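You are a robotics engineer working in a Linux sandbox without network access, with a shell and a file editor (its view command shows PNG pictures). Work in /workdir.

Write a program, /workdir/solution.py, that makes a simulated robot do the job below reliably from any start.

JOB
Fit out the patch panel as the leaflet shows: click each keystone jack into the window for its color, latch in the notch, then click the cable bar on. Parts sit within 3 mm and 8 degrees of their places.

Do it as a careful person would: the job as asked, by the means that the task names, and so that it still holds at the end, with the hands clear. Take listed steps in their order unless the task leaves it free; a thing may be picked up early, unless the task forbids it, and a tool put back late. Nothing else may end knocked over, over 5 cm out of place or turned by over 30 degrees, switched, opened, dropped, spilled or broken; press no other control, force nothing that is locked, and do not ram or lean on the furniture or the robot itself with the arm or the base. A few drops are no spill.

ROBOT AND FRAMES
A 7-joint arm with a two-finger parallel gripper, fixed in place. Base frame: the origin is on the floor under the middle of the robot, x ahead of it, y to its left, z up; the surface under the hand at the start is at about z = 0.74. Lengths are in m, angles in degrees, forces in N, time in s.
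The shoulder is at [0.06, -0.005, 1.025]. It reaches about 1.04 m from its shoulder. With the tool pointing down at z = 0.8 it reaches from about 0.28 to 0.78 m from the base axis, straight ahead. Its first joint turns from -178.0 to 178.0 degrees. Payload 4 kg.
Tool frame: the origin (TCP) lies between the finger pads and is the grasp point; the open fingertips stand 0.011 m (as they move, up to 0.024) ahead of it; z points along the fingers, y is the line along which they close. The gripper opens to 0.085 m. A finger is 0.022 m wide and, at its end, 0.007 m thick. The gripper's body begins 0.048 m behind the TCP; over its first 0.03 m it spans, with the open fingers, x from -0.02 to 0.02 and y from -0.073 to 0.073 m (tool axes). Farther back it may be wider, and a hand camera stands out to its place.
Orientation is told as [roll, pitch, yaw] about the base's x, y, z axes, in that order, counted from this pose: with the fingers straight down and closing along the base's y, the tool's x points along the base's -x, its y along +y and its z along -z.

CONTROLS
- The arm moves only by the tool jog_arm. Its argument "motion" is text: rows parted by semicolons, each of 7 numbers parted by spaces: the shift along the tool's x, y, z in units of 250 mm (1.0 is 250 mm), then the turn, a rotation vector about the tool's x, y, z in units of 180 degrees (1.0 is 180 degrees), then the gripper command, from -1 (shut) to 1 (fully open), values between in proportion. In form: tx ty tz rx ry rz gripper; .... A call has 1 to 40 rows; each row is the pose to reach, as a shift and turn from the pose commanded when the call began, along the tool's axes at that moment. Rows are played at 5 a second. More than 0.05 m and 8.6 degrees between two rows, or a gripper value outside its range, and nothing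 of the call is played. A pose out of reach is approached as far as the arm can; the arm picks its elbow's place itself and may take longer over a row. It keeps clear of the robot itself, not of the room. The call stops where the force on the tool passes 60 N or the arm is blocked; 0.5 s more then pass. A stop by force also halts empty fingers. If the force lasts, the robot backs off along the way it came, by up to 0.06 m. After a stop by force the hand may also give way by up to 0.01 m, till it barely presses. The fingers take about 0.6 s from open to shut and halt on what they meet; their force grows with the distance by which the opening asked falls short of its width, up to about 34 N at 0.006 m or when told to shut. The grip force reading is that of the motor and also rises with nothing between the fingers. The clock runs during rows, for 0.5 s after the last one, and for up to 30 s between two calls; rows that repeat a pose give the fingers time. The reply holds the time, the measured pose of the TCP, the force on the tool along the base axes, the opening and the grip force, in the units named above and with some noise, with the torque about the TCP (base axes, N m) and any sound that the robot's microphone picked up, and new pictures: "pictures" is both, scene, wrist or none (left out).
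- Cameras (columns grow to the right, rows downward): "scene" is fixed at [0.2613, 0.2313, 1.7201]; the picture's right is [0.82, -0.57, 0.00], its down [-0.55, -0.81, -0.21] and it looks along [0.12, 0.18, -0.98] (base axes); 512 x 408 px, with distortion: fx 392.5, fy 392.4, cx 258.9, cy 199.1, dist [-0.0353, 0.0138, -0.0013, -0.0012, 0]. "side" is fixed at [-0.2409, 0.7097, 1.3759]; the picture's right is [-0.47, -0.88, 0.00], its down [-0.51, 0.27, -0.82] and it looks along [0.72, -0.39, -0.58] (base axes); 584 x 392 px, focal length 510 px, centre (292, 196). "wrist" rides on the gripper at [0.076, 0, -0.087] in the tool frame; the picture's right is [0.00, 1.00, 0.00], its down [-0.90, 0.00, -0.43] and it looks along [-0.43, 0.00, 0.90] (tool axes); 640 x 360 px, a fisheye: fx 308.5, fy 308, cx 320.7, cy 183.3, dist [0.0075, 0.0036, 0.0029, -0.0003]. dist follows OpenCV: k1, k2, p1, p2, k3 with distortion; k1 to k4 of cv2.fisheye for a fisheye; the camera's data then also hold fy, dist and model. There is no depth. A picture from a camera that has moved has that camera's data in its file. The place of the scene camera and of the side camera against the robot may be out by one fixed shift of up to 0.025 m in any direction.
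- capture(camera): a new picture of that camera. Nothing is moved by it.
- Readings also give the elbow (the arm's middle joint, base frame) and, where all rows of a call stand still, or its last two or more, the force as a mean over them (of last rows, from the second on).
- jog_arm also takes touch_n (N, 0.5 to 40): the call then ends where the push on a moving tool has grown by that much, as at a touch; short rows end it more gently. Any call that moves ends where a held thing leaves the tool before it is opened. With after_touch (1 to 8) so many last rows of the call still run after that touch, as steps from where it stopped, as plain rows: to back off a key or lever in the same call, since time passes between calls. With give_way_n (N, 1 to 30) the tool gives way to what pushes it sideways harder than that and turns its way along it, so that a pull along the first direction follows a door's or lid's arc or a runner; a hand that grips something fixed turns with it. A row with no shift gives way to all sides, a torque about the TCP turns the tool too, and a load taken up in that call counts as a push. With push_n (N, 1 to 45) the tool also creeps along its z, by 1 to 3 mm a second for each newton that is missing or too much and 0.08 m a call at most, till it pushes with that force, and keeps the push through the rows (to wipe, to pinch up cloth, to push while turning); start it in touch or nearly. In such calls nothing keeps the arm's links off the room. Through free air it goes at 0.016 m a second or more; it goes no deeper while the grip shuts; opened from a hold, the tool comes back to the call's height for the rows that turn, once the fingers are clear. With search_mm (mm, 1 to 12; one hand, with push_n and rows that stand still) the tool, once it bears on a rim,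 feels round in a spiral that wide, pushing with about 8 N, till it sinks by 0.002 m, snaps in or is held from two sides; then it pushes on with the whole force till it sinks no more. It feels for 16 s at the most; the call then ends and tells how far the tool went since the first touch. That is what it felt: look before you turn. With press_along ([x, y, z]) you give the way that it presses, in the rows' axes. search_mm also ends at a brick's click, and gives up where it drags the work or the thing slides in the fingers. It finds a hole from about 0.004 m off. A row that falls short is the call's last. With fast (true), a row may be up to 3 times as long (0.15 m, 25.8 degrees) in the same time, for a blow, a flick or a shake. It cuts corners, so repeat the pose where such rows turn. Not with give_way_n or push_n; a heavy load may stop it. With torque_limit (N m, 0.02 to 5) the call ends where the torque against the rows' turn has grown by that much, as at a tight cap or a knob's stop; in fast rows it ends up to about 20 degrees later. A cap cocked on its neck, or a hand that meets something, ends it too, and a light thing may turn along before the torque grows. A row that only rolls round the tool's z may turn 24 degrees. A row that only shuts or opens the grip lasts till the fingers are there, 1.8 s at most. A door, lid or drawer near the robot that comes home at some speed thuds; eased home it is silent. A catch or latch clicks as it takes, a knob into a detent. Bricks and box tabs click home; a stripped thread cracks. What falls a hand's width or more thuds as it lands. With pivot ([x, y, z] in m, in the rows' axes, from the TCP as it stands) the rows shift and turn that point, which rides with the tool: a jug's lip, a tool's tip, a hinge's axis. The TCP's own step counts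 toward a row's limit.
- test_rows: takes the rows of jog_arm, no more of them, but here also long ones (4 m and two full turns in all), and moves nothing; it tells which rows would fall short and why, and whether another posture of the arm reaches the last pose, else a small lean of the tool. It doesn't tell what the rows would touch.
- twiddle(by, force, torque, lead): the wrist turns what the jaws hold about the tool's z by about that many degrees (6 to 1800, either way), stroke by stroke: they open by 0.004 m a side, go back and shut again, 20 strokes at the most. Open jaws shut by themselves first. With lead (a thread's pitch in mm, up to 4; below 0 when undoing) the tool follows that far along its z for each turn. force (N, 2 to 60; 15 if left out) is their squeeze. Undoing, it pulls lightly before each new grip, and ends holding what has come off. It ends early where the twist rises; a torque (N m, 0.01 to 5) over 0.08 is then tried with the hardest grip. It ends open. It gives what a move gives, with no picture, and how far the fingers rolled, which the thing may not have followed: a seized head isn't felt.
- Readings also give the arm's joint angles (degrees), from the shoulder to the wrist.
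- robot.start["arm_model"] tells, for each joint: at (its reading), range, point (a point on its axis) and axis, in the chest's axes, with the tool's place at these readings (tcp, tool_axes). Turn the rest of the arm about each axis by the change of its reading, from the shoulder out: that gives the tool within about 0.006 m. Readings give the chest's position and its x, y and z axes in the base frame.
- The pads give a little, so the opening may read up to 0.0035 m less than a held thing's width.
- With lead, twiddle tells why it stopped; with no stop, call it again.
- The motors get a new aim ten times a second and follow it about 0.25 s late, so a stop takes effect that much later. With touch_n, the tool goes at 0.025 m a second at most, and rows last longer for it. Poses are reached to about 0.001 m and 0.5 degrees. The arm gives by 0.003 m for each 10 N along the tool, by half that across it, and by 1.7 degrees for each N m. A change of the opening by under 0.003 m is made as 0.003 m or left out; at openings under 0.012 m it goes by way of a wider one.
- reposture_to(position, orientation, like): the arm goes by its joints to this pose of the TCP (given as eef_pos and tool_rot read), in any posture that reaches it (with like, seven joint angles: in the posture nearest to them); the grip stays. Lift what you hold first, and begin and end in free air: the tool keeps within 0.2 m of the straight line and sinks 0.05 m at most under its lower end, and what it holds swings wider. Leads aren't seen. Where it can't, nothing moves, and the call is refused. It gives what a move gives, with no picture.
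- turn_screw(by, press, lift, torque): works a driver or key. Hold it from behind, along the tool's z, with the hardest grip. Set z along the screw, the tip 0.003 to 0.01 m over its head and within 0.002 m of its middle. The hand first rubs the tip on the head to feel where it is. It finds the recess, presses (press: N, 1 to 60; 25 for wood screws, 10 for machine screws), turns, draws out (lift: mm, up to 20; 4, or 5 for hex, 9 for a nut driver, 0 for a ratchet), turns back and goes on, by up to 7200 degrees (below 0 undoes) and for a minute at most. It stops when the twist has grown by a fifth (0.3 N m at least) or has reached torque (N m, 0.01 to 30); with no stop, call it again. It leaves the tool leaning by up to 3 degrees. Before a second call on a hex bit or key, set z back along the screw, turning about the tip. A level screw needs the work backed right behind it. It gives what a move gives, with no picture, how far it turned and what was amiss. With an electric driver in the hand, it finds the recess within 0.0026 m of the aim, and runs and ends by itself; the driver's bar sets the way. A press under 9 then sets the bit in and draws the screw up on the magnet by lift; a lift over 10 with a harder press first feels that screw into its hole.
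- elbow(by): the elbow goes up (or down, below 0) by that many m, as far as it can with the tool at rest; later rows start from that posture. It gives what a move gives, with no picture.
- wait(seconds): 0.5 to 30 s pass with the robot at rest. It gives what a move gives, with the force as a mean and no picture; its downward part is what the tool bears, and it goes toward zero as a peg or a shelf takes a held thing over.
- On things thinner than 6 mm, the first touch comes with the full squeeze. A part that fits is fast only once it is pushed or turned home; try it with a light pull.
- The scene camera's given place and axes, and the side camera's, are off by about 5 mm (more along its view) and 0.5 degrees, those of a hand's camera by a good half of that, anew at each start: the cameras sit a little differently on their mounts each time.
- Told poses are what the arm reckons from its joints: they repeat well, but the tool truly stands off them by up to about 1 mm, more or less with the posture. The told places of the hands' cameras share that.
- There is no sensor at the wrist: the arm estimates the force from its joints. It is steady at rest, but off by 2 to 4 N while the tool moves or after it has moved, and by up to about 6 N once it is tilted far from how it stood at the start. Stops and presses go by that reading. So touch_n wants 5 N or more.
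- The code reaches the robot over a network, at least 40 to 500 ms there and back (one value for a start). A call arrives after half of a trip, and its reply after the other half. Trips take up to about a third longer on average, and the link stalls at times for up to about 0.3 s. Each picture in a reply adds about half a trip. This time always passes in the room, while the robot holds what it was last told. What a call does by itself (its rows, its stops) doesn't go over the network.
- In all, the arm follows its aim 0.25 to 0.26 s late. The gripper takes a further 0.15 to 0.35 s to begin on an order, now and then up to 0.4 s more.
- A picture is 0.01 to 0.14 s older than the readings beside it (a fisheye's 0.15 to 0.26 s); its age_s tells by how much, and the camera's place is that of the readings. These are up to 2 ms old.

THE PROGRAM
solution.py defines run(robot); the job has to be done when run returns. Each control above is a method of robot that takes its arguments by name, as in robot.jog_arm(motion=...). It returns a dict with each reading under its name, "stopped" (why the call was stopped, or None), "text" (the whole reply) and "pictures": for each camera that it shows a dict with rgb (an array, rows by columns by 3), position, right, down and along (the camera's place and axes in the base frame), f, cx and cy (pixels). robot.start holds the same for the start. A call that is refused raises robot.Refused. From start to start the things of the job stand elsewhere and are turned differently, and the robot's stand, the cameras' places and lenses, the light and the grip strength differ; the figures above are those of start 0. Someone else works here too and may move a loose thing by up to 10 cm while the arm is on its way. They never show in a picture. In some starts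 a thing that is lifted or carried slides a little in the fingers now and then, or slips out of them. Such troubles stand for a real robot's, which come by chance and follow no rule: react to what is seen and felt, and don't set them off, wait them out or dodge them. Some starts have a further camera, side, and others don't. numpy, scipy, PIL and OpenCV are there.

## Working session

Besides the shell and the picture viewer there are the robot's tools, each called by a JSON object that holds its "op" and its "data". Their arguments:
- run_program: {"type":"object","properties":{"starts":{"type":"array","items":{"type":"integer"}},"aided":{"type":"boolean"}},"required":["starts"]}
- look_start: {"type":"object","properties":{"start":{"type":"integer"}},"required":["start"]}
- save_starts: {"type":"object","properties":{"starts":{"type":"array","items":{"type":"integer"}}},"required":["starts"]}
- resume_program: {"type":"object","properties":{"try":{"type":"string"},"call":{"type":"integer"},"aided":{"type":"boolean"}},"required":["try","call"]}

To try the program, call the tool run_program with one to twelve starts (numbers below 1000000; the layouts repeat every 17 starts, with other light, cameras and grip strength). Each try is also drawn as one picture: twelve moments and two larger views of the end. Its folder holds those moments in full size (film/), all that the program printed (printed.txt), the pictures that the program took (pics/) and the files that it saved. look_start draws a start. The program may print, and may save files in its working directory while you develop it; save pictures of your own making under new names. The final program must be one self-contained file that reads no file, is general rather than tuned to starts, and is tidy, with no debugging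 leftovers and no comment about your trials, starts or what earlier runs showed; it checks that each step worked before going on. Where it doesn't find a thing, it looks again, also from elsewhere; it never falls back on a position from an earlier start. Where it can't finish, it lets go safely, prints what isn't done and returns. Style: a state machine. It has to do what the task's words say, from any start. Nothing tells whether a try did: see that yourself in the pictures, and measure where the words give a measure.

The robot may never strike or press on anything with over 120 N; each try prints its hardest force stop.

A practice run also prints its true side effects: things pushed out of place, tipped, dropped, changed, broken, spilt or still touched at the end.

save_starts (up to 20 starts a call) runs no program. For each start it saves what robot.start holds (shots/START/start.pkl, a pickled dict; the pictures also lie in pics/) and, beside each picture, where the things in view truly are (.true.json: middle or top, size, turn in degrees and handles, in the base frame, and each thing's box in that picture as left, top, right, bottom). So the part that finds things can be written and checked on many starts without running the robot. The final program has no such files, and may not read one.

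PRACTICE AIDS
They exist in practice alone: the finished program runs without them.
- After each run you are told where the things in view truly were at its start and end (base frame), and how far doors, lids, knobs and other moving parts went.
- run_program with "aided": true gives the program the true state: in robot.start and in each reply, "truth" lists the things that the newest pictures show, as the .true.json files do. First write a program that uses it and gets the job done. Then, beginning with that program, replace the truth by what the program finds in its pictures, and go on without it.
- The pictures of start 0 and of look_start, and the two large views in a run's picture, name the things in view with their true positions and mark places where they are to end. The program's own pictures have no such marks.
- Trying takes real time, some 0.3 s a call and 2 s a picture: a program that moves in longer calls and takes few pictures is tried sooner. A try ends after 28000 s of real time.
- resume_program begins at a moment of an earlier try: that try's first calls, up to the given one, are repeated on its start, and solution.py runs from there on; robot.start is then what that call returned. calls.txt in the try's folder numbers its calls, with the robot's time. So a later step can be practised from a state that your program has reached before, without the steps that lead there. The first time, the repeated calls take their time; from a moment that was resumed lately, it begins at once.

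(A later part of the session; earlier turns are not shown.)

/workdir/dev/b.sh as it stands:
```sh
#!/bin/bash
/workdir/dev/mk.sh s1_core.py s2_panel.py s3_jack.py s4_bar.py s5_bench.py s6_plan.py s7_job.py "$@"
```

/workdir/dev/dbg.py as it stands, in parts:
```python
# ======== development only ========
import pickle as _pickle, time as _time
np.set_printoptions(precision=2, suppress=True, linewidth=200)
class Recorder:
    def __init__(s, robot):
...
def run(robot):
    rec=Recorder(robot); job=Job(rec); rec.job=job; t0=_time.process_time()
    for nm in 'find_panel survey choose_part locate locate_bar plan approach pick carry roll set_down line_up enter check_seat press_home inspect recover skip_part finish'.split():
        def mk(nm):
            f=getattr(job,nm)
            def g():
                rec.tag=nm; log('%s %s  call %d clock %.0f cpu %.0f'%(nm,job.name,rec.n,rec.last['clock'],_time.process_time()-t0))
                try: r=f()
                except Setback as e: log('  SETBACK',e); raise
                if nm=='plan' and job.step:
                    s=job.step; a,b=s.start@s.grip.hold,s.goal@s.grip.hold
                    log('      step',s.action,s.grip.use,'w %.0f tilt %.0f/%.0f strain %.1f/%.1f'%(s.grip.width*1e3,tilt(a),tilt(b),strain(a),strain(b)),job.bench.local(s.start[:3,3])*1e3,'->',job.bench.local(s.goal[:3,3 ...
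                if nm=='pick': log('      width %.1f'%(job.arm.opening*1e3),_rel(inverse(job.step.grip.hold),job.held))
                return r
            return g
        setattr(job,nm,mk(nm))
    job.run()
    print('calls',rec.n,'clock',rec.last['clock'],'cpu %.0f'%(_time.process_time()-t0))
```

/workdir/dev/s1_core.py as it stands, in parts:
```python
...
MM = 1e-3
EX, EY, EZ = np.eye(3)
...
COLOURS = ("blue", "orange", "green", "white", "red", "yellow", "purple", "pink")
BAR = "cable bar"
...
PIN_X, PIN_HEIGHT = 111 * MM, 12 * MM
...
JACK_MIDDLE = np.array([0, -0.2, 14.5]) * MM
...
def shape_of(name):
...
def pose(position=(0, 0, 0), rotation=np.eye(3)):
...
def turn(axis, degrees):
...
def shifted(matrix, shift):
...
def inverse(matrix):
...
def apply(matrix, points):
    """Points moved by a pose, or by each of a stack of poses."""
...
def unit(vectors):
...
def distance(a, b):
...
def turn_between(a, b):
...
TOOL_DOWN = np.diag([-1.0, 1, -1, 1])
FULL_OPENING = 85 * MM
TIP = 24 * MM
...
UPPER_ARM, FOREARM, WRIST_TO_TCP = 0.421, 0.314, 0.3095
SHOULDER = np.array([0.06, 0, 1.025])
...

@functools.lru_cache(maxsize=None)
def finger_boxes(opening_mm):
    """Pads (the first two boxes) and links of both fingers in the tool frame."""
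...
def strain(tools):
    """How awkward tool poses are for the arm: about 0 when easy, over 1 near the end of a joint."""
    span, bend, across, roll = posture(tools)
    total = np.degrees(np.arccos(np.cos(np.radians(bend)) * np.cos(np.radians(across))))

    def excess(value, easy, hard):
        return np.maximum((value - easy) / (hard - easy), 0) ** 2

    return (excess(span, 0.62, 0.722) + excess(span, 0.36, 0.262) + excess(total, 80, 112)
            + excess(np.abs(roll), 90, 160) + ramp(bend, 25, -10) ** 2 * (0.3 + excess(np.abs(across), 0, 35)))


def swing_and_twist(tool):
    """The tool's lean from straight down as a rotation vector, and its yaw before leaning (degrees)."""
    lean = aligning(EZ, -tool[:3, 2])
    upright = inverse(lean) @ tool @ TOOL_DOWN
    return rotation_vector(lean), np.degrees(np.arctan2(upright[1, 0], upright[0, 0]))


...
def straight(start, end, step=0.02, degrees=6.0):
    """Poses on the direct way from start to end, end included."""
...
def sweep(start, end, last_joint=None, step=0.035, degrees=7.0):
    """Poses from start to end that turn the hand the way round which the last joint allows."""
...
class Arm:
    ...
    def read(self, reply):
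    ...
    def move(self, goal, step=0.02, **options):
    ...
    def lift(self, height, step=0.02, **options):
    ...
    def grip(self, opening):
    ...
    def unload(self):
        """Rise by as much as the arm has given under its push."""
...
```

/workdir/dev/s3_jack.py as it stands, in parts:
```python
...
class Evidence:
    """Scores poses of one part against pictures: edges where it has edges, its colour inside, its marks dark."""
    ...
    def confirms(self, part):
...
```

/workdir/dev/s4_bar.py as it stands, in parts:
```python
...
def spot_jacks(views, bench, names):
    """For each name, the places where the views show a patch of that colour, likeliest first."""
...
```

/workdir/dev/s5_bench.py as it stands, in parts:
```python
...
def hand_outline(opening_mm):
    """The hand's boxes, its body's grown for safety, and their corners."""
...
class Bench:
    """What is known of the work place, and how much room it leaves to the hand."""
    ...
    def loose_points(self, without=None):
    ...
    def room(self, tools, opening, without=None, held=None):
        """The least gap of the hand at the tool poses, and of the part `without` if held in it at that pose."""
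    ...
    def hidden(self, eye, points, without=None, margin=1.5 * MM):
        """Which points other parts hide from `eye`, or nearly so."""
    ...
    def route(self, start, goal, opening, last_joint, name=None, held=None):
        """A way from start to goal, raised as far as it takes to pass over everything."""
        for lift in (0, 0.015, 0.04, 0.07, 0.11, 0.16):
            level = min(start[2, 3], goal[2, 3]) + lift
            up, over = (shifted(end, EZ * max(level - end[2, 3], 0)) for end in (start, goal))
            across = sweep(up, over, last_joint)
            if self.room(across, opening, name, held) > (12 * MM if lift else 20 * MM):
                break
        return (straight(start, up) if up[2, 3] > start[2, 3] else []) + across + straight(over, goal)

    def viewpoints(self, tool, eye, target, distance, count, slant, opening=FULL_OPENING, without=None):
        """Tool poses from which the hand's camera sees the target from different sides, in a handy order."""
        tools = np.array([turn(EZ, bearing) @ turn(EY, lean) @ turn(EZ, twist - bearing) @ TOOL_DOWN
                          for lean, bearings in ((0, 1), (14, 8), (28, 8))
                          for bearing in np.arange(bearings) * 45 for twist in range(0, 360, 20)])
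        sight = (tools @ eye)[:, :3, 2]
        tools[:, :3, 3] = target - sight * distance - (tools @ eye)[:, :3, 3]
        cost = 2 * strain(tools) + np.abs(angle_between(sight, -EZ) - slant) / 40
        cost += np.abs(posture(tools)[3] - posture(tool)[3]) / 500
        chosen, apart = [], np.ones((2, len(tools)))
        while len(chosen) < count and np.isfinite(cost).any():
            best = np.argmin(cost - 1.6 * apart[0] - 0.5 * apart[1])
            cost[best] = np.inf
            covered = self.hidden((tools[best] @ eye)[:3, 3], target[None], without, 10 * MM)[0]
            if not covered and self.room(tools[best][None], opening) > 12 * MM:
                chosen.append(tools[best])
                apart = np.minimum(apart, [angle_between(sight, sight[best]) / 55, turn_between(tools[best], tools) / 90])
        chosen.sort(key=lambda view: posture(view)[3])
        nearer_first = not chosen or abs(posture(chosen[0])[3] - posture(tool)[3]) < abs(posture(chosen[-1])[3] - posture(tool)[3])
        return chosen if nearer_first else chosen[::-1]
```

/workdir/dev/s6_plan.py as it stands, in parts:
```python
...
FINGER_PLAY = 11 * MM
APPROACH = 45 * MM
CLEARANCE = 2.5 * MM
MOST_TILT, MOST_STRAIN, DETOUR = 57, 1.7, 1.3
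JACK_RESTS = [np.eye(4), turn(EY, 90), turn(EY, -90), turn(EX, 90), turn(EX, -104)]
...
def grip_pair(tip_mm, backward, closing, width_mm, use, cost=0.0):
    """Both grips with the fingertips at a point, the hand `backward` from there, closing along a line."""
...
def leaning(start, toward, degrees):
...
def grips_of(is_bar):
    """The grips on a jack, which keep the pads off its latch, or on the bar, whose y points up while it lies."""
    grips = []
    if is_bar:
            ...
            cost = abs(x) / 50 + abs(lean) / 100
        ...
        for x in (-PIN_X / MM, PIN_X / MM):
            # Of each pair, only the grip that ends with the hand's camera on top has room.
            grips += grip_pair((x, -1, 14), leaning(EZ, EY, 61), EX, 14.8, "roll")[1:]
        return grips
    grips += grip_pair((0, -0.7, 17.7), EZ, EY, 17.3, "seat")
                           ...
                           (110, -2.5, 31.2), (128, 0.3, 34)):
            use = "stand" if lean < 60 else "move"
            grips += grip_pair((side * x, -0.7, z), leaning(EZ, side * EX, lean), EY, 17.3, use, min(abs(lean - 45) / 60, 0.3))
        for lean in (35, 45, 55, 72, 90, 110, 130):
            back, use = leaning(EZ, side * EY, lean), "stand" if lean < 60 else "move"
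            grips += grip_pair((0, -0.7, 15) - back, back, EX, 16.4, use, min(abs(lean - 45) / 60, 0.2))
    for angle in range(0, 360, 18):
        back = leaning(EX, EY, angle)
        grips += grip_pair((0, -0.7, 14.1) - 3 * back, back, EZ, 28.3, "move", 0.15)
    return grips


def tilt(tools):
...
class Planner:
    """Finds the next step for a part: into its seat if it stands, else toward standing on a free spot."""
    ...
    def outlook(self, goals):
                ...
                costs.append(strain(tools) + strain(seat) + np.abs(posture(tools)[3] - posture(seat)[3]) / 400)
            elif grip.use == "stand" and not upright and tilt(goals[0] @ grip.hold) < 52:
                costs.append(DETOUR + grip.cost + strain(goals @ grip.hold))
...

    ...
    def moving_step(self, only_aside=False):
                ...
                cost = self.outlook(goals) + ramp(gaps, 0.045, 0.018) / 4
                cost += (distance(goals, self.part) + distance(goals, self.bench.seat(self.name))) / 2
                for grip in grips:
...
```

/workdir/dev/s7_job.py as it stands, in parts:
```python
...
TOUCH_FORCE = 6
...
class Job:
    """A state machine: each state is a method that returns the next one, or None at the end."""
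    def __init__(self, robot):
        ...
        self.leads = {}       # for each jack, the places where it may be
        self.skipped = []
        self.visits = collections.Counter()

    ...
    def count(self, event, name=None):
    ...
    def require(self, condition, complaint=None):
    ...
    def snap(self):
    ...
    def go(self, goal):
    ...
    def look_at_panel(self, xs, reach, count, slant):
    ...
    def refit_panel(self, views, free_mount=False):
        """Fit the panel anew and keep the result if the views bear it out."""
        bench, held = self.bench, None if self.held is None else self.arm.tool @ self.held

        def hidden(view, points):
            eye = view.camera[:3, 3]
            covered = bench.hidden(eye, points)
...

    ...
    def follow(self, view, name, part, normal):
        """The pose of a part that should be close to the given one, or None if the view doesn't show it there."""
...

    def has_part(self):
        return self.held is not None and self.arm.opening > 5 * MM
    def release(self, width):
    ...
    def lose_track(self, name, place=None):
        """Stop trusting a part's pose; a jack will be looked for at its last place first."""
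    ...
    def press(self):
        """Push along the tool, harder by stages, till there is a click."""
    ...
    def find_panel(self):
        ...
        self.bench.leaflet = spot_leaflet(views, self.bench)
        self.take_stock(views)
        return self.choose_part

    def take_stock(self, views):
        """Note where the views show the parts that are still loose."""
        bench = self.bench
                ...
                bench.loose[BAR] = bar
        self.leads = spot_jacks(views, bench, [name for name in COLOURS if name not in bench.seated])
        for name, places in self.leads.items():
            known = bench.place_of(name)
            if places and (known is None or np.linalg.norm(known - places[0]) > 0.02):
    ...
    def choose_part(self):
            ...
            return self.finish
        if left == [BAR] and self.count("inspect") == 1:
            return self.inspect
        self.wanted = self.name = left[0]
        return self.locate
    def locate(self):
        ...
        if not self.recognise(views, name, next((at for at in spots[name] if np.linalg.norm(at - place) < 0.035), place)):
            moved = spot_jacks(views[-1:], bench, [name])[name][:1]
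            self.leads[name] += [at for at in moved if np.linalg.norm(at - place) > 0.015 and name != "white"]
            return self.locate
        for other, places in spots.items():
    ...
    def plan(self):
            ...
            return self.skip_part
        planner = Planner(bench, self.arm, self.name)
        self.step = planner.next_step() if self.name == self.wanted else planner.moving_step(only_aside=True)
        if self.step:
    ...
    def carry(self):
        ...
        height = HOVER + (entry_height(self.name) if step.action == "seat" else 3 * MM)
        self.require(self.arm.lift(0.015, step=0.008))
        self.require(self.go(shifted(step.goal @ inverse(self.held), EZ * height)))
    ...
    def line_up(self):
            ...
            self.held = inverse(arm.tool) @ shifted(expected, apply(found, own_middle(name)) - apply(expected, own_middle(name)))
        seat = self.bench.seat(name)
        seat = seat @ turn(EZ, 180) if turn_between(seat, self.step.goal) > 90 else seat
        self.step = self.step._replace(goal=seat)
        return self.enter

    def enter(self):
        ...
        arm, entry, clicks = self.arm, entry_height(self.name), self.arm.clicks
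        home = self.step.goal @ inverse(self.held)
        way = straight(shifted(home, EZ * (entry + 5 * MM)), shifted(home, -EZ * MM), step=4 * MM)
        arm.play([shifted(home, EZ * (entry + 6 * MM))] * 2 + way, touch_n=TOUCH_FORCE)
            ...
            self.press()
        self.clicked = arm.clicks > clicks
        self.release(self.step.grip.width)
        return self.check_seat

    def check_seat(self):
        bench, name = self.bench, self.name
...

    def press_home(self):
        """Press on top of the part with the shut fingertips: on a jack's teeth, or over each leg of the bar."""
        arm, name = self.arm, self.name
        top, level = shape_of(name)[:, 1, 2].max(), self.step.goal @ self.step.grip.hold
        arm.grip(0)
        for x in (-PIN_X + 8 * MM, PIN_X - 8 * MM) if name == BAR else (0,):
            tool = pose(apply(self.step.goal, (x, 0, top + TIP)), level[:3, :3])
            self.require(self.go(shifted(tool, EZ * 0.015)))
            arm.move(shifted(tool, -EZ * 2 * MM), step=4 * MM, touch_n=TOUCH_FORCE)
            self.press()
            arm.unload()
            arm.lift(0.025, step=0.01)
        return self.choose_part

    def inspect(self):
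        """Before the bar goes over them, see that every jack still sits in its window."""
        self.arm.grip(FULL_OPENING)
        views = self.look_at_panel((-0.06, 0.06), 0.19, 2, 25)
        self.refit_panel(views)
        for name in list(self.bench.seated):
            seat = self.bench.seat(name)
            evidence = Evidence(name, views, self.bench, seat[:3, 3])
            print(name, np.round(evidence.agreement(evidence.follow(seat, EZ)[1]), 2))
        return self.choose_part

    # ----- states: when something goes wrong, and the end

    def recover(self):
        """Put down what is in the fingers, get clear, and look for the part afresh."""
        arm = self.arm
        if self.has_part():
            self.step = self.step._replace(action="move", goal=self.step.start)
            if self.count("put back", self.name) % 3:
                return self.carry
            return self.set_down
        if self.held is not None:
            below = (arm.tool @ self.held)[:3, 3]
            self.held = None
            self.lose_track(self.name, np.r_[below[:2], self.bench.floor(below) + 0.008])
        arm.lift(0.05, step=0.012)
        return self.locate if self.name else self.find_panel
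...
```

```bash
cd /workdir; grep -A4 "^line_up\|^enter" runs/017_start0/log.txt | grep "touch_n\|search\|follow\|panel" | cut -c1-250 | sed 's/stopped in row [0-9]*: the force on the tool changed by as much a/TOUCH/; s/stopped in row 5: it sank and bears again, or is held from t/SANK/'; grep -c "heard: snap" runs/017_start0/log.txt; grep "  step" runs/017_start0/log.txt | cut -c1-130 | tail -13
```

```text
      panel [-0.38  0.15  0.47] mm [0.   0.   0.14] deg agree 0.78
      follow blue [ 0.14 -0.32  0.08] mm [ 0.   -0.06  0.  ] deg
   [68] {'touch_n': 6} [-85.89   0.24  40.68] F [0.3, -2.1, 0.2] w 0.0175 TOUCH []
   [69] {'push_n': 8, 'search_mm': 4} [-84.06  -1.89  34.08] F [0.28, -2.36, 6.21] w 0.0175 SANK ['the tool went since the first touch: [0.0, -0.0024, -0.0067]']
      panel [-0.67 -0.16 -0.17] mm [0.   0.   0.05] deg agree 0.87
      follow orange [-0.16 -0.12 -0.9 ] mm [ 0.    1.08 -0.  ] deg
   [105] {'touch_n': 6} [-60.12  -0.53  41.95] F [1.0, -2.0, 0.1] w 0.0175 TOUCH []
   [106] {'push_n': 8, 'search_mm': 4} [-59.21  -1.6   35.45] F [0.92, -2.83, 6.03] w 0.0175 SANK ['the tool went since the first touch: [-0.0009, -0.0014, -0.006]']
      panel [ 0.29  0.42 -0.24] mm [ 0.    0.   -0.13] deg agree 0.89
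      follow green [ 0.01 -0.27 -0.01] mm [ 0.    0.35 -0.  ] deg
   [163] {'touch_n': 6} [-35.66  -0.69  40.79] F [1.1, -2.1, 0.8] w 0.0175 TOUCH []
   [164] {'push_n': 8, 'search_mm': 4} [-35.95  -0.83  36.19] F [0.2, -3.06, 6.84] w 0.0175  ['the tool went since the first touch: [-0.0003, -0.0002, 0.0]']
      panel [0.21 0.14 0.33] mm [0.   0.   0.01] deg agree 0.94
      follow white [-0.53 -0.14  0.32] mm [-0.    3.14  0.  ] deg
   [440] {'touch_n': 6} [-11.76  -1.08  34.96] F [1.4, -1.3, 0.9] w 0.0175 TOUCH []
      panel [-0.91  0.23  0.08] mm [ 0.    0.   -0.09] deg agree 0.97
      follow red [-0.16 -0.11  0.4 ] mm [ 0.    0.26 -0.  ] deg
   [574] {'touch_n': 6} [12.27 -0.83 39.48] F [-0.8, -1.0, 0.5] w 0.0175 TOUCH []
   [575] {'push_n': 8, 'search_mm': 4} [12.63  0.23 34.78] F [0.22, -2.64, 7.57] w 0.0175  ['the tool went since the first touch: [0.001, 0.0002, -0.0048]']
      panel [1.67 0.1  1.76] mm [ 0.    0.   -0.25] deg agree 0.80
      follow yellow [ 0.42 -0.22  0.64] mm [-0.    1.15  0.  ] deg
   [632] {'touch_n': 6} [35.92 -0.62 33.11] F [-0.8, -0.9, 1.7] w 0.0175 TOUCH []
      panel [0.35 0.13 0.66] mm [ 0.    0.   -0.02] deg agree 0.89
      follow purple [ 1.59  0.14 -1.27] mm [-0.    0.65 -0.  ] deg
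   [688] {'touch_n': 6} [58.62 -0.91 39.26] F [-0.2, -1.0, 0.5] w 0.0178 TOUCH []
   [689] {'push_n': 8, 'search_mm': 4} [58.19  0.08 34.16] F [0.07, -1.89, 6.48] w 0.0175  ['the tool went since the first touch: [0.0005, 0.001, -0.0049]']
      panel [ 0.56 -0.24 -0.06] mm [0.   0.   0.11] deg agree 0.90
      follow pink [ 0.86 -0.02  1.36] mm [-0.    0.23 -0.  ] deg
   [725] {'touch_n': 6} [82.59 -0.64 35.42] F [-0.2, 0.1, 0.3] w 0.0175 TOUCH []
      follow pink [-1.03  0.53 -0.  ] mm [ 0.    0.   -0.83] deg
8
      step move move w 16 tilt 33/32 strain 0.0/0.0 [-46.18 -90.86   4.28] -> [-45.32 -90.     3.62]
      step move move w 16 tilt 33/32 strain 0.0/0.0 [-46.88 -90.46   4.43] -> [-45.32 -90.     3.62]
      step move move w 16 tilt 33/32 strain 0.0/0.0 [-45.65 -90.42   4.2 ] -> [-45.32 -90.     3.62]
      step move stand w 16 tilt 50/55 strain 0.0/0.3 [-45.92 -90.29   4.16] -> [-239.22  -16.35  -11.  ]
      step seat seat w 17 tilt 0/0 strain 0.0/0.0 [-239.5   -16.05  -10.95] -> [12. -0. -8.]
      step move move w 28 tilt 16/18 strain 0.0/0.0 [200.46  83.24  -2.44] -> [167.34  69.11  -2.8 ]
      step move stand w 17 tilt 44/45 strain 0.2/0.0 [169.99  70.22  -2.89] -> [179.6   58.49 -11.  ]
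      step seat seat w 17 tilt 0/0 strain 0.0/0.0 [179.15  58.69 -10.94] -> [36.  0. -8.]
      step move move w 28 tilt 18/18 strain 0.0/0.0 [-79.15 128.87 -11.48] -> [-105.52   85.     -1.7 ]
      step move stand w 16 tilt 36/55 strain 0.0/0.4 [-103.03   85.51   -3.1 ] -> [181.56  60.   -11.  ]
      step seat seat w 17 tilt 0/0 strain 0.0/0.0 [181.55  58.63 -10.97] -> [60.  0. -8.]
      step move stand w 17 tilt 35/55 strain 0.5/0.0 [230.83   9.82  -4.6 ] -> [209.6  -16.51 -11.  ]
      step seat seat w 17 tilt 0/0 strain 0.0/0.0 [209.5  -16.09 -10.96] -> [84.  0. -8.]
```

View /workdir/runs/017_start0/film.png

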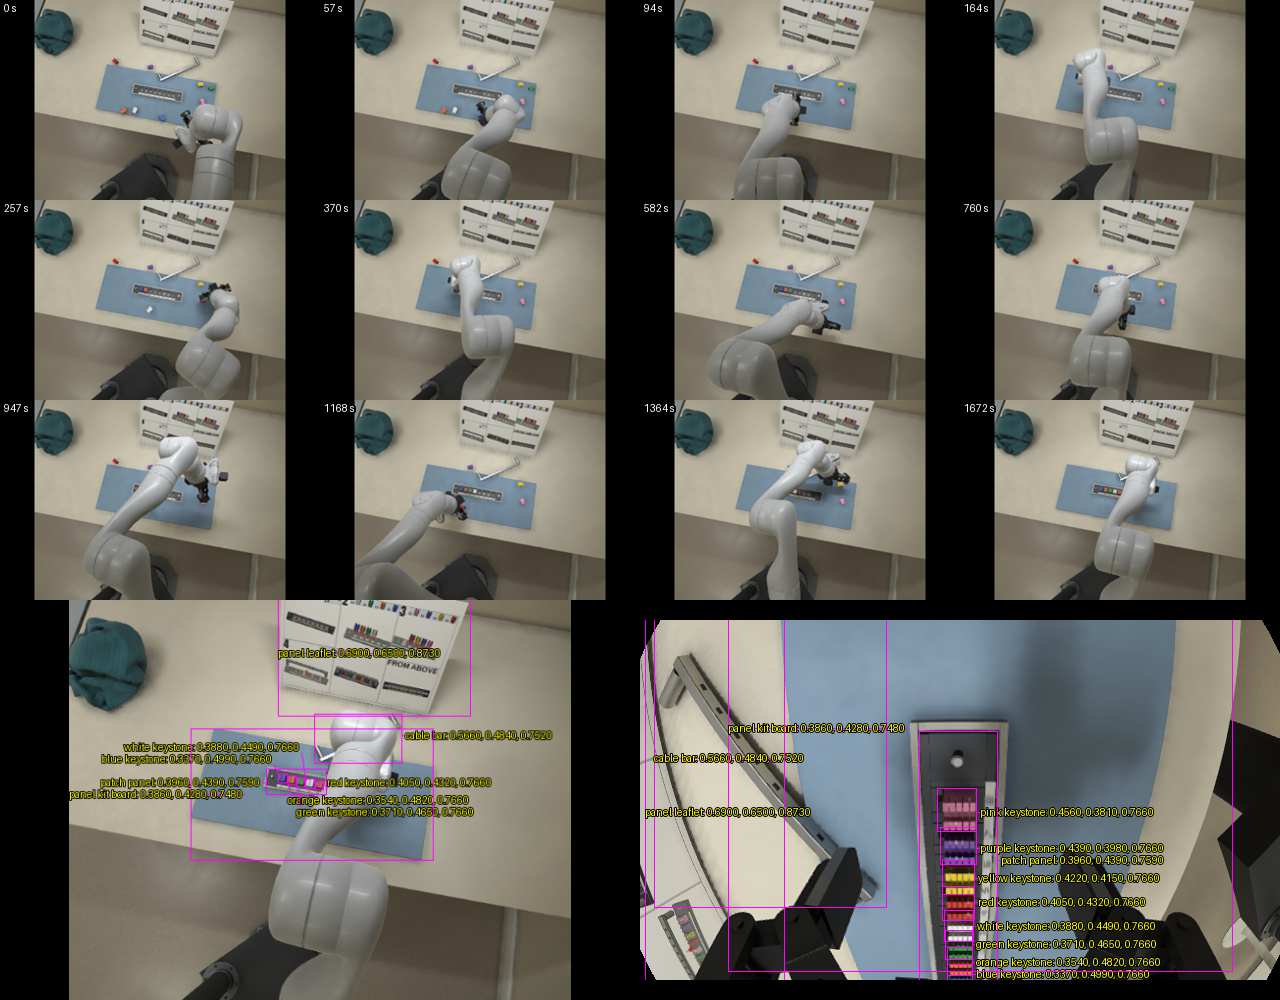

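```bash
cd /workdir; cat > dev/ed.py <<'EOF'
def ed(f,*pairs):
    p='/workdir/dev/'+f; s=open(p).read()
    for a,b in zip(pairs[::2],pairs[1::2]):
        assert s.count(a)==1,(f,s.count(a),a[:70])
        s=s.replace(a,b)
    open(p,'w').write(s)
def between(f,a,b,new):
    p='/workdir/dev/'+f; s=open(p).read(); i=s.index(a); j=s.index(b,i) if b else len(s)
    open(p,'w').write(s[:i]+new+s[j:])
EOF
python - <<'EOF'
exec(open('/workdir/dev/ed.py').read())
ed('s1_core.py','''    return (excess(span, 0.62, 0.722) + excess(span, 0.36, 0.262)''','''    return (excess(span, 0.62, 0.722) + excess(span, 0.72, 0.728) + excess(span, 0.36, 0.262)''',
'''+ excess(total, 80, 112)
            + excess(np.abs(roll), 90, 160) + ramp''','''
            + excess(total, 80, 112) + excess(np.abs(roll), 90, 160)
            + ramp''',
'''def swing_and_twist(tool):''','''def within_reach(tool):
    """The pose, shifted toward or away from the shoulder if the arm would be stretched or folded too far."""
    to_wrist = tool[:3, 3] - WRIST_TO_TCP * tool[:3, 2] - SHOULDER
    span = np.linalg.norm(to_wrist)
    return shifted(tool, unit(to_wrist) * (np.clip(span, 0.275, 0.722) - span))


def swing_and_twist(tool):''')
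ed('s5_bench.py','''            across = sweep(up, over, last_joint)
''','''            across = [within_reach(tool) for tool in [up] + sweep(up, over, last_joint)]
''','''        return (straight(start, up) if up[2, 3] > start[2, 3] else []) + across + straight(over, goal)''',
'''        return straight(start, across[0]) + across[1:] + straight(across[-1], goal)''',
'''            covered = self.hidden((tools[best] @ eye)[:3, 3], target[None], without, 10 * MM)[0]''',
'''            covered = without and self.hidden((tools[best] @ eye)[:3, 3], target[None], without, margin)[0]''',
'''        chosen, apart = [], np.ones((2, len(tools)))
''','''        chosen, apart = [], np.ones((2, len(tools)))
        nearest = np.linalg.norm(self.loose_points(without) - target, axis=1).min(initial=1)
        margin = np.clip(nearest / 2 - 4 * MM, 0, 10 * MM)
''')
ed('s6_plan.py','''            # Of each pair, only the grip that ends with the hand's camera on top has room.
            grips += grip_pair((x, -1, 14), leaning(EZ, EY, 61), EX, 14.8, "roll")[1:]
        return grips''','''            grips += filter(clears_floor, grip_pair((x, -1, 14), leaning(EZ, EY, 61), EX, 14.8, "roll"))
        return grips''',
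'''            use = "stand" if lean < 60 else "move"
            grips += grip_pair((side * x, -0.7, z), leaning(EZ, side * EX, lean), EY, 17.3, use, min(abs(lean - 45) / 60, 0.3))
        for lean in (35, 45, 55, 72, 90, 110, 130):
            back, use = leaning(EZ, side * EY, lean), "stand" if lean < 60 else "move"
            grips += grip_pair((0, -0.7, 15) - back, back, EX, 16.4, use, min(abs(lean - 45) / 60, 0.2))
''','''            back = leaning(EZ, side * EX, lean)
            grips += grip_pair((side * x, -0.7, z), back, EY, 17.3, "stand", min(abs(lean - 45) / 60, 0.3))
        for lean in (35, 45, 54, 61, 75, 90, 110, 130):
            back = leaning(EZ, side * EY, lean)
            grips += grip_pair((0, -0.7, 15) - back, back, EX, 16.4, "stand", min(abs(lean - 45) / 60, 0.2))
    grips = [grip if clears_floor(grip) else grip._replace(use="move") for grip in grips]
''',
"(0, -0.7, 14.1) - 3 * back","(0, -0.7, 14.1) - 1.5 * back",
'''@functools.lru_cache(maxsize=None)
def grips_of''','''def clears_floor(grip):
    """Whether the hand stays above the floor with the part standing in this grip."""
    return apply(grip.hold, hand_outline(round((grip.width + FINGER_PLAY) / MM))[1])[:, 2].min() > MM


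@functools.lru_cache(maxsize=None)
def grips_of''',
"MOST_TILT, MOST_STRAIN, DETOUR = 57,","MOST_TILT, MOST_STRAIN, DETOUR = 63,",
"and tilt(goals[0] @ grip.hold) < 52:","and tilt(goals[0] @ grip.hold) < 47:",
'''                cost += (distance(goals, self.part)''','''                cost += 2 * ((distance(goals, self.part) < 0.04) & (turn_between(self.part, goals) < 35))
                cost += (distance(goals, self.part)''')
ed('s7_job.py','''    def take_stock(self, views):
        """Note where the views show the parts that are still loose."""''','''    def take_stock(self, views, leads=1):
        """Note where the views show the parts that are still loose, with so many leads for each jack."""''',
'''        self.leads = spot_jacks(views, bench, [name for name in COLOURS if name not in bench.seated])
        for name, places in self.leads.items():
''','''        for name, places in spot_jacks(views, bench, [name for name in COLOURS if name not in bench.seated]).items():
            self.leads[name] = places[:leads]
''',
'''        self.take_stock(views)
        return self.locate
''','''        self.take_stock(views, leads=min(attempt, 3))
        return self.locate
''',
'''            moved = spot_jacks(views[-1:], bench, [name])[name][:1]
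            self.leads[name] += [at for at in moved if np.linalg.norm(at - place) > 0.015 and name != "white"]
''','',
'''        if left == [BAR] and self.count("inspect") == 1:
            return self.inspect
''','''        if left == [BAR] and not self.inspected:
            return self.inspect
''',
'''        self.skipped = []
''','''        self.clicked = False
        self.inspected = False
        self.skipped = []
''',
'''        planner = Planner(bench, self.arm, self.name)
''','''        offset = inverse(self.nearer_seat(bench.loose[self.name])) @ bench.loose[self.name]
        if np.hypot(*offset[:2, 3]) < 2.5 * MM and turn_between(np.eye(4), offset) < 10 and (
                offset[2, 3] < 2.5 * MM or self.count("proud", self.name) % 3):
            return self.press_home
        planner = Planner(bench, self.arm, self.name)
''',
'''    def has_part(self):''','''    def nearer_seat(self, part):
        """The seat of the part in hand; the bar fits both ways round."""
        seat = self.bench.seat(self.name)
        return seat @ turn(EZ, 180) if self.name == BAR and turn_between(seat, part) > 90 else seat

    def has_part(self):''',
'''        seat = self.bench.seat(name)
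        seat = seat @ turn(EZ, 180) if turn_between(seat, self.step.goal) > 90 else seat
        self.step = self.step._replace(goal=seat)
''','',
"home = self.step.goal @ inverse(self.held)\n","home = self.nearer_seat(arm.tool @ self.held) @ inverse(self.held)\n",
'''        self.clicked = arm.clicks > clicks
        self.release(self.step.grip.width)
        return self.check_seat
''','''        self.clicked = arm.clicks > clicks
        self.bench.loose[self.name] = home @ self.held
        self.release(self.step.grip.width)
        return self.check_seat if self.clicked and self.name != BAR else self.press_home
''',
"self.require(self.arm.lift(0.015, step=0.008))","self.require(self.arm.move(within_reach(shifted(self.arm.tool, 0.015 * EZ)), step=0.008))")
between('s7_job.py','    def check_seat(self):','    # ----- states: when something','''    def press_home(self):
        """Press on top of the part with the shut fingertips: on a jack's teeth, or over each leg of the bar."""
        arm, name = self.arm, self.name
        seat, top = self.bench.seat(name), shape_of(name)[:, 1, 2].max()
        arm.grip(0)
        for x in (-PIN_X + 8 * MM, PIN_X - 8 * MM) if name == BAR else (0,):
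            tools = [seat @ pose((x, 0, top + TIP)) @ turn(EZ, half_turn) @ TOOL_DOWN for half_turn in (0, 180)]
            tool = min(tools, key=lambda tool: strain(tool) + turn_between(arm.tool, tool) / 400)
            self.require(self.go(shifted(tool, EZ * 0.022)))
            arm.move(shifted(tool, -EZ * 4 * MM), step=4 * MM, touch_n=TOUCH_FORCE)
            self.press()
            arm.unload()
            arm.lift(APPROACH, step=0.012)
        arm.grip(0.03)
        return self.check_seat

    def check_seat(self):
        bench, name = self.bench, self.name
        seat = bench.seat(name)
        found = self.follow(self.snap(), name, seat, EZ)
        self.require(found is not None and distance(found, seat) < 2.5 * MM, "it isn't in its seat")
        del bench.loose[name]
        bench.seated.append(name)
        return self.choose_part

    def inspect(self):
        """Before the bar goes over them, see that every jack still sits in its window."""
        bench = self.bench
        self.arm.grip(FULL_OPENING)
        views = self.look_at_panel((-0.05, 0.05), 0.19, 2, 20)
        self.inspected = self.count("inspect") > 2
        if not self.refit_panel(views):
            return self.find_panel
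        for name in COLOURS:
            evidence = Evidence(name, views, bench, bench.seat(name)[:3, 3])
            if not evidence.confirms(evidence.follow(bench.seat(name), EZ)[1]):
                bench.seated.remove(name)
                self.lose_track(name, apply(bench.seat(name), JACK_MIDDLE))
                return self.choose_part
        self.inspected = True
        return self.choose_part

''')
ed('s7_job.py','''        bench, held = self.bench, None if self.held is None else self.arm.tool @ self.held
''','''        bench, held = self.bench, None if self.held is None else self.arm.tool @ self.held
        if not views:
            return False
''')
ed('dbg.py','''    rec=Recorder(robot); job=Job(rec); rec.job=job; t0=_time.process_time()
''','''    rec=Recorder(robot)
    if 'eef_pos' not in robot.start or 'scene' not in robot.start.get('pictures',{}):
        robot.jog_arm(motion='0 0 -.1 0 0 0 1;0 0 -.2 0 0 0 1;0 0 -.3 0 0 0 1')
        rec.start=rec.last=robot.jog_arm(motion='0 0 0 0 0 0 1',pictures='both')
    job=Job(rec); rec.job=job; t0=_time.process_time()
    if PRESEATED:
        _i=Bench.__init__
        def init(s,p): _i(s,p); s.seated=list(PRESEATED)
        Bench.__init__=init; job.inspected=SKIP_INSPECT
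''','import pickle as _pickle, time as _time\n','import pickle as _pickle, time as _time\nPRESEATED=(); SKIP_INSPECT=False\n')
EOF
python /tmp/tp.py | cut -c1-400 | grep -o "^[0-9]* \|[a-z]*:NONE[^|]*\|[a-z]*:\(mo[^ ]* \)\{2,\}[^|]*" | tr '\n' ' '
echo 'PRESEATED=COLOURS' > dev/opt.py; dev/b.sh dbg.py opt.py
```

```text
0  yel:mo16/17(0.0,0.0) mo34/54(0.1,0.0) se0/0(0.0,0.0)  1  2  whi:NONE(0)  3  blu:mo0/0(0.0,0.0) mo35/54(0.7,0.0) se0/0(0.0,0.0)  4  5  6  blu:NONE(0)  7  8  9  10  red:NONE(0)  11  12  13  14  yel:mo19/19(0.0,0.0) mo34/54(0.1,0.0) se0/0(0.0,0.0)  15  16  
```

{"op": "resume_program", "data": {"try": "017_start0", "call": 730}}

```text
start 0: the program ran to its end; ended at 2373 s after 267 calls; force stops 0; side effects: none; picture: runs/018_start0/film.png
truly, at the start (base frame, m): blue keystone middle [0.339, 0.318, 0.756], turned 96.0 degrees; orange keystone middle [0.201, 0.457, 0.756], turned 12.0 degrees; green keystone middle [0.643, 0.299, 0.756], turned 167.0 degrees; white keystone middle [0.249, 0.427, 0.756], turned 34.0 degrees; red keystone middle [0.308, 0.713, 0.751], turned 16.0 degrees; yellow keystone middle [0.606, 0.347, 0.756], turned 144.0 degrees; purple keystone middle [0.445, 0.58, 0.751], turned 65.0 degrees; pink keystone middle [0.558, 0.27, 0.756], turned 65.0 degrees; cable bar middle [0.566, 0.483, 0.752], turned -9.0 degrees; panel kit board middle [0.385, 0.428, 0.748], turned -45.0 degrees; patch panel middle [0.396, 0.438, 0.759], turned -45.0 degrees
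truly, at the end (base frame, m): blue keystone middle [0.338, 0.5, 0.766], turned -45.0 degrees; orange keystone middle [0.355, 0.483, 0.766], turned -45.0 degrees; green keystone middle [0.372, 0.466, 0.766], turned -45.0 degrees; white keystone middle [0.389, 0.449, 0.766], turned -45.0 degrees; red keystone middle [0.406, 0.432, 0.767], turned -46.0 degrees; yellow keystone middle [0.422, 0.415, 0.766], turned -45.0 degrees; purple keystone middle [0.439, 0.398, 0.766], turned -45.0 degrees; pink keystone middle [0.456, 0.381, 0.766], turned -45.0 degrees; cable bar middle [0.566, 0.484, 0.752], turned -9.0 degrees; panel leaflet middle [0.69, 0.65, 0.873], turned -47.0 degrees; patch panel middle [0.396, 0.44, 0.759], turned -45.0 degrees; panel kit board middle [0.386, 0.428, 0.748], turned -45.0 degrees
Not done: white, cable bar
calls 265 clock 2373.3 cpu 122
```

```bash
cd /workdir; head -48 runs/018_start0/log.txt | cut -c1-170 | sed 's/stopped in row [0-9]*: the force on the tool changed by as much a/TOUCH/'; grep -c . runs/018_start0/log.txt; grep "confirms white" runs/018_start0/log.txt | head -12
```

```text
find_panel None  call 0 clock 1672 cpu 0
      panel [ 0.39 -0.1  -2.82] mm [0.   0.   0.21] deg agree 0.90
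      panel [-1.48 -2.17  2.81] mm [ 0.    0.   -0.17] deg agree 0.94
choose_part None  call 18 clock 1713 cpu 13
inspect None  call 18 clock 1713 cpu 13
      panel [ 0.1   0.06 -0.14] mm [0.   0.   0.03] deg agree 0.95
      follow blue [0.09 0.02 0.19] mm [ 0.   0.  -1.2] deg
      confirms blue [0.33 0.46]
      follow orange [-0.22 -0.32  0.12] mm [ 0.    0.   -3.29] deg
      confirms orange [0.47 0.31 0.3  0.44]
      follow green [-0.23 -0.13  0.24] mm [ 0.    0.   -1.77] deg
      confirms green [0.45 0.31 0.39 0.48]
      follow white [-0.08 -0.74  0.32] mm [0.   0.   0.85] deg
      confirms white [0.25 0.18 0.31 0.35]
choose_part None  call 27 clock 1748 cpu 18
locate white  call 27 clock 1748 cpu 18
      confirms white [0.27 0.23 0.2 ]
plan white  call 34 clock 1767 cpu 22
      step seat seat w 17 tilt 0/0 strain 0.0/0.0 [-8.45  2.1  -2.68] -> [-12.   0.  -8.]
approach white  call 35 clock 1767 cpu 22
      follow white [ 0.96 -2.94 -0.09] mm [-0.04 -0.85  3.86] deg
      confirms white [0.32]
pick white  call 38 clock 1776 cpu 23
   [40] {'touch_n': 8} [-7.53 -2.03 39.65] F [0.4, -1.3, 1.0] w 0.0287  []
   [41] {} [-7.39 -1.46 40.05] F [1.73, 0.2, 0.65] w 0.0178  ['heard: pop, pop']
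      width 17.8 [-0.07  0.   -0.62] mm [0. 0. 0.] deg
carry white  call 41 clock 1782 cpu 23
line_up white  call 43 clock 1786 cpu 23
      panel [ 0.46 -0.26  3.61] mm [ 0.    0.   -0.05] deg agree 1.00
      follow white [-0.3  -0.09 -0.05] mm [-0.   -4.01 -0.  ] deg
      confirms white [0.36]
enter white  call 44 clock 1786 cpu 23
   [45] {'touch_n': 6} [-9.83 -0.22 45.14] F [-0.5, -2.0, 0.9] w 0.0175 TOUCH []
   [46] {'push_n': 8, 'search_mm': 4} [-6.51 -1.56 36.24] F [-0.18, -1.51, 7.65] w 0.0175 stopped in row 5: it sank and bears again, or is held from t ['the tool went sin
   [47] {'push_n': 15} [-6.65 -1.14 36.04] F [-0.33, -3.55, 13.12] w 0.0175  []
   [48] {'push_n': 25} [-7.36 -0.71 35.74] F [-2.02, -6.96, 23.54] w 0.0175  []
   [49] {'push_n': 35} [-7.85 -0.08 34.94] F [-3.41, -9.28, 32.52] w 0.0175  []
   [50] {'push_n': 45} [-8.35  0.56 33.64] F [-5.19, -11.89, 42.59] w 0.0178  []
   [51] {} [-8.13  0.21 28.04] F [1.2, -2.6, 4.1] w 0.0175  ['heard: snap']
press_home white  call 53 clock 1815 cpu 23
   [56] {'touch_n': 6} [-12.02  -0.    41.44] F [0.5, -0.6, 1.9] w 0.0  []
   [57] {'push_n': 15} [-12.09   0.07  41.34] F [-1.82, -4.05, 13.03] w 0.0  []
   [58] {'push_n': 25} [-12.16   0.14  41.24] F [-3.65, -7.1, 23.45] w 0.0  []
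   [59] {'push_n': 35} [-12.09   0.07  41.14] F [-4.99, -9.3, 33.2] w 0.0  []
   [60] {'push_n': 45} [-12.16   0.14  41.04] F [-6.98, -12.59, 43.4] w 0.0  []
check_seat white  call 63 clock 1834 cpu 23
      follow white [-1.88  1.08 -0.05] mm [0.   0.   0.67] deg
      confirms white [0.42]
109
      confirms white [0.25 0.18 0.31 0.35]
      confirms white [0.27 0.23 0.2 ]
      confirms white [0.32]
      confirms white [0.36]
      confirms white [0.42]
      confirms white [0.24 0.23 0.17 0.17]
      confirms white [0.15 0.1  0.26]
      confirms white [ 0.04 -0.06  0.03]
      confirms white [ 0.02 -0.13  0.01]
      confirms white [-0.14 -0.18 -0.22]
      confirms white [-0.22  0.1  -0.17]
      confirms white [-0.02  0.4  -0.02]
```

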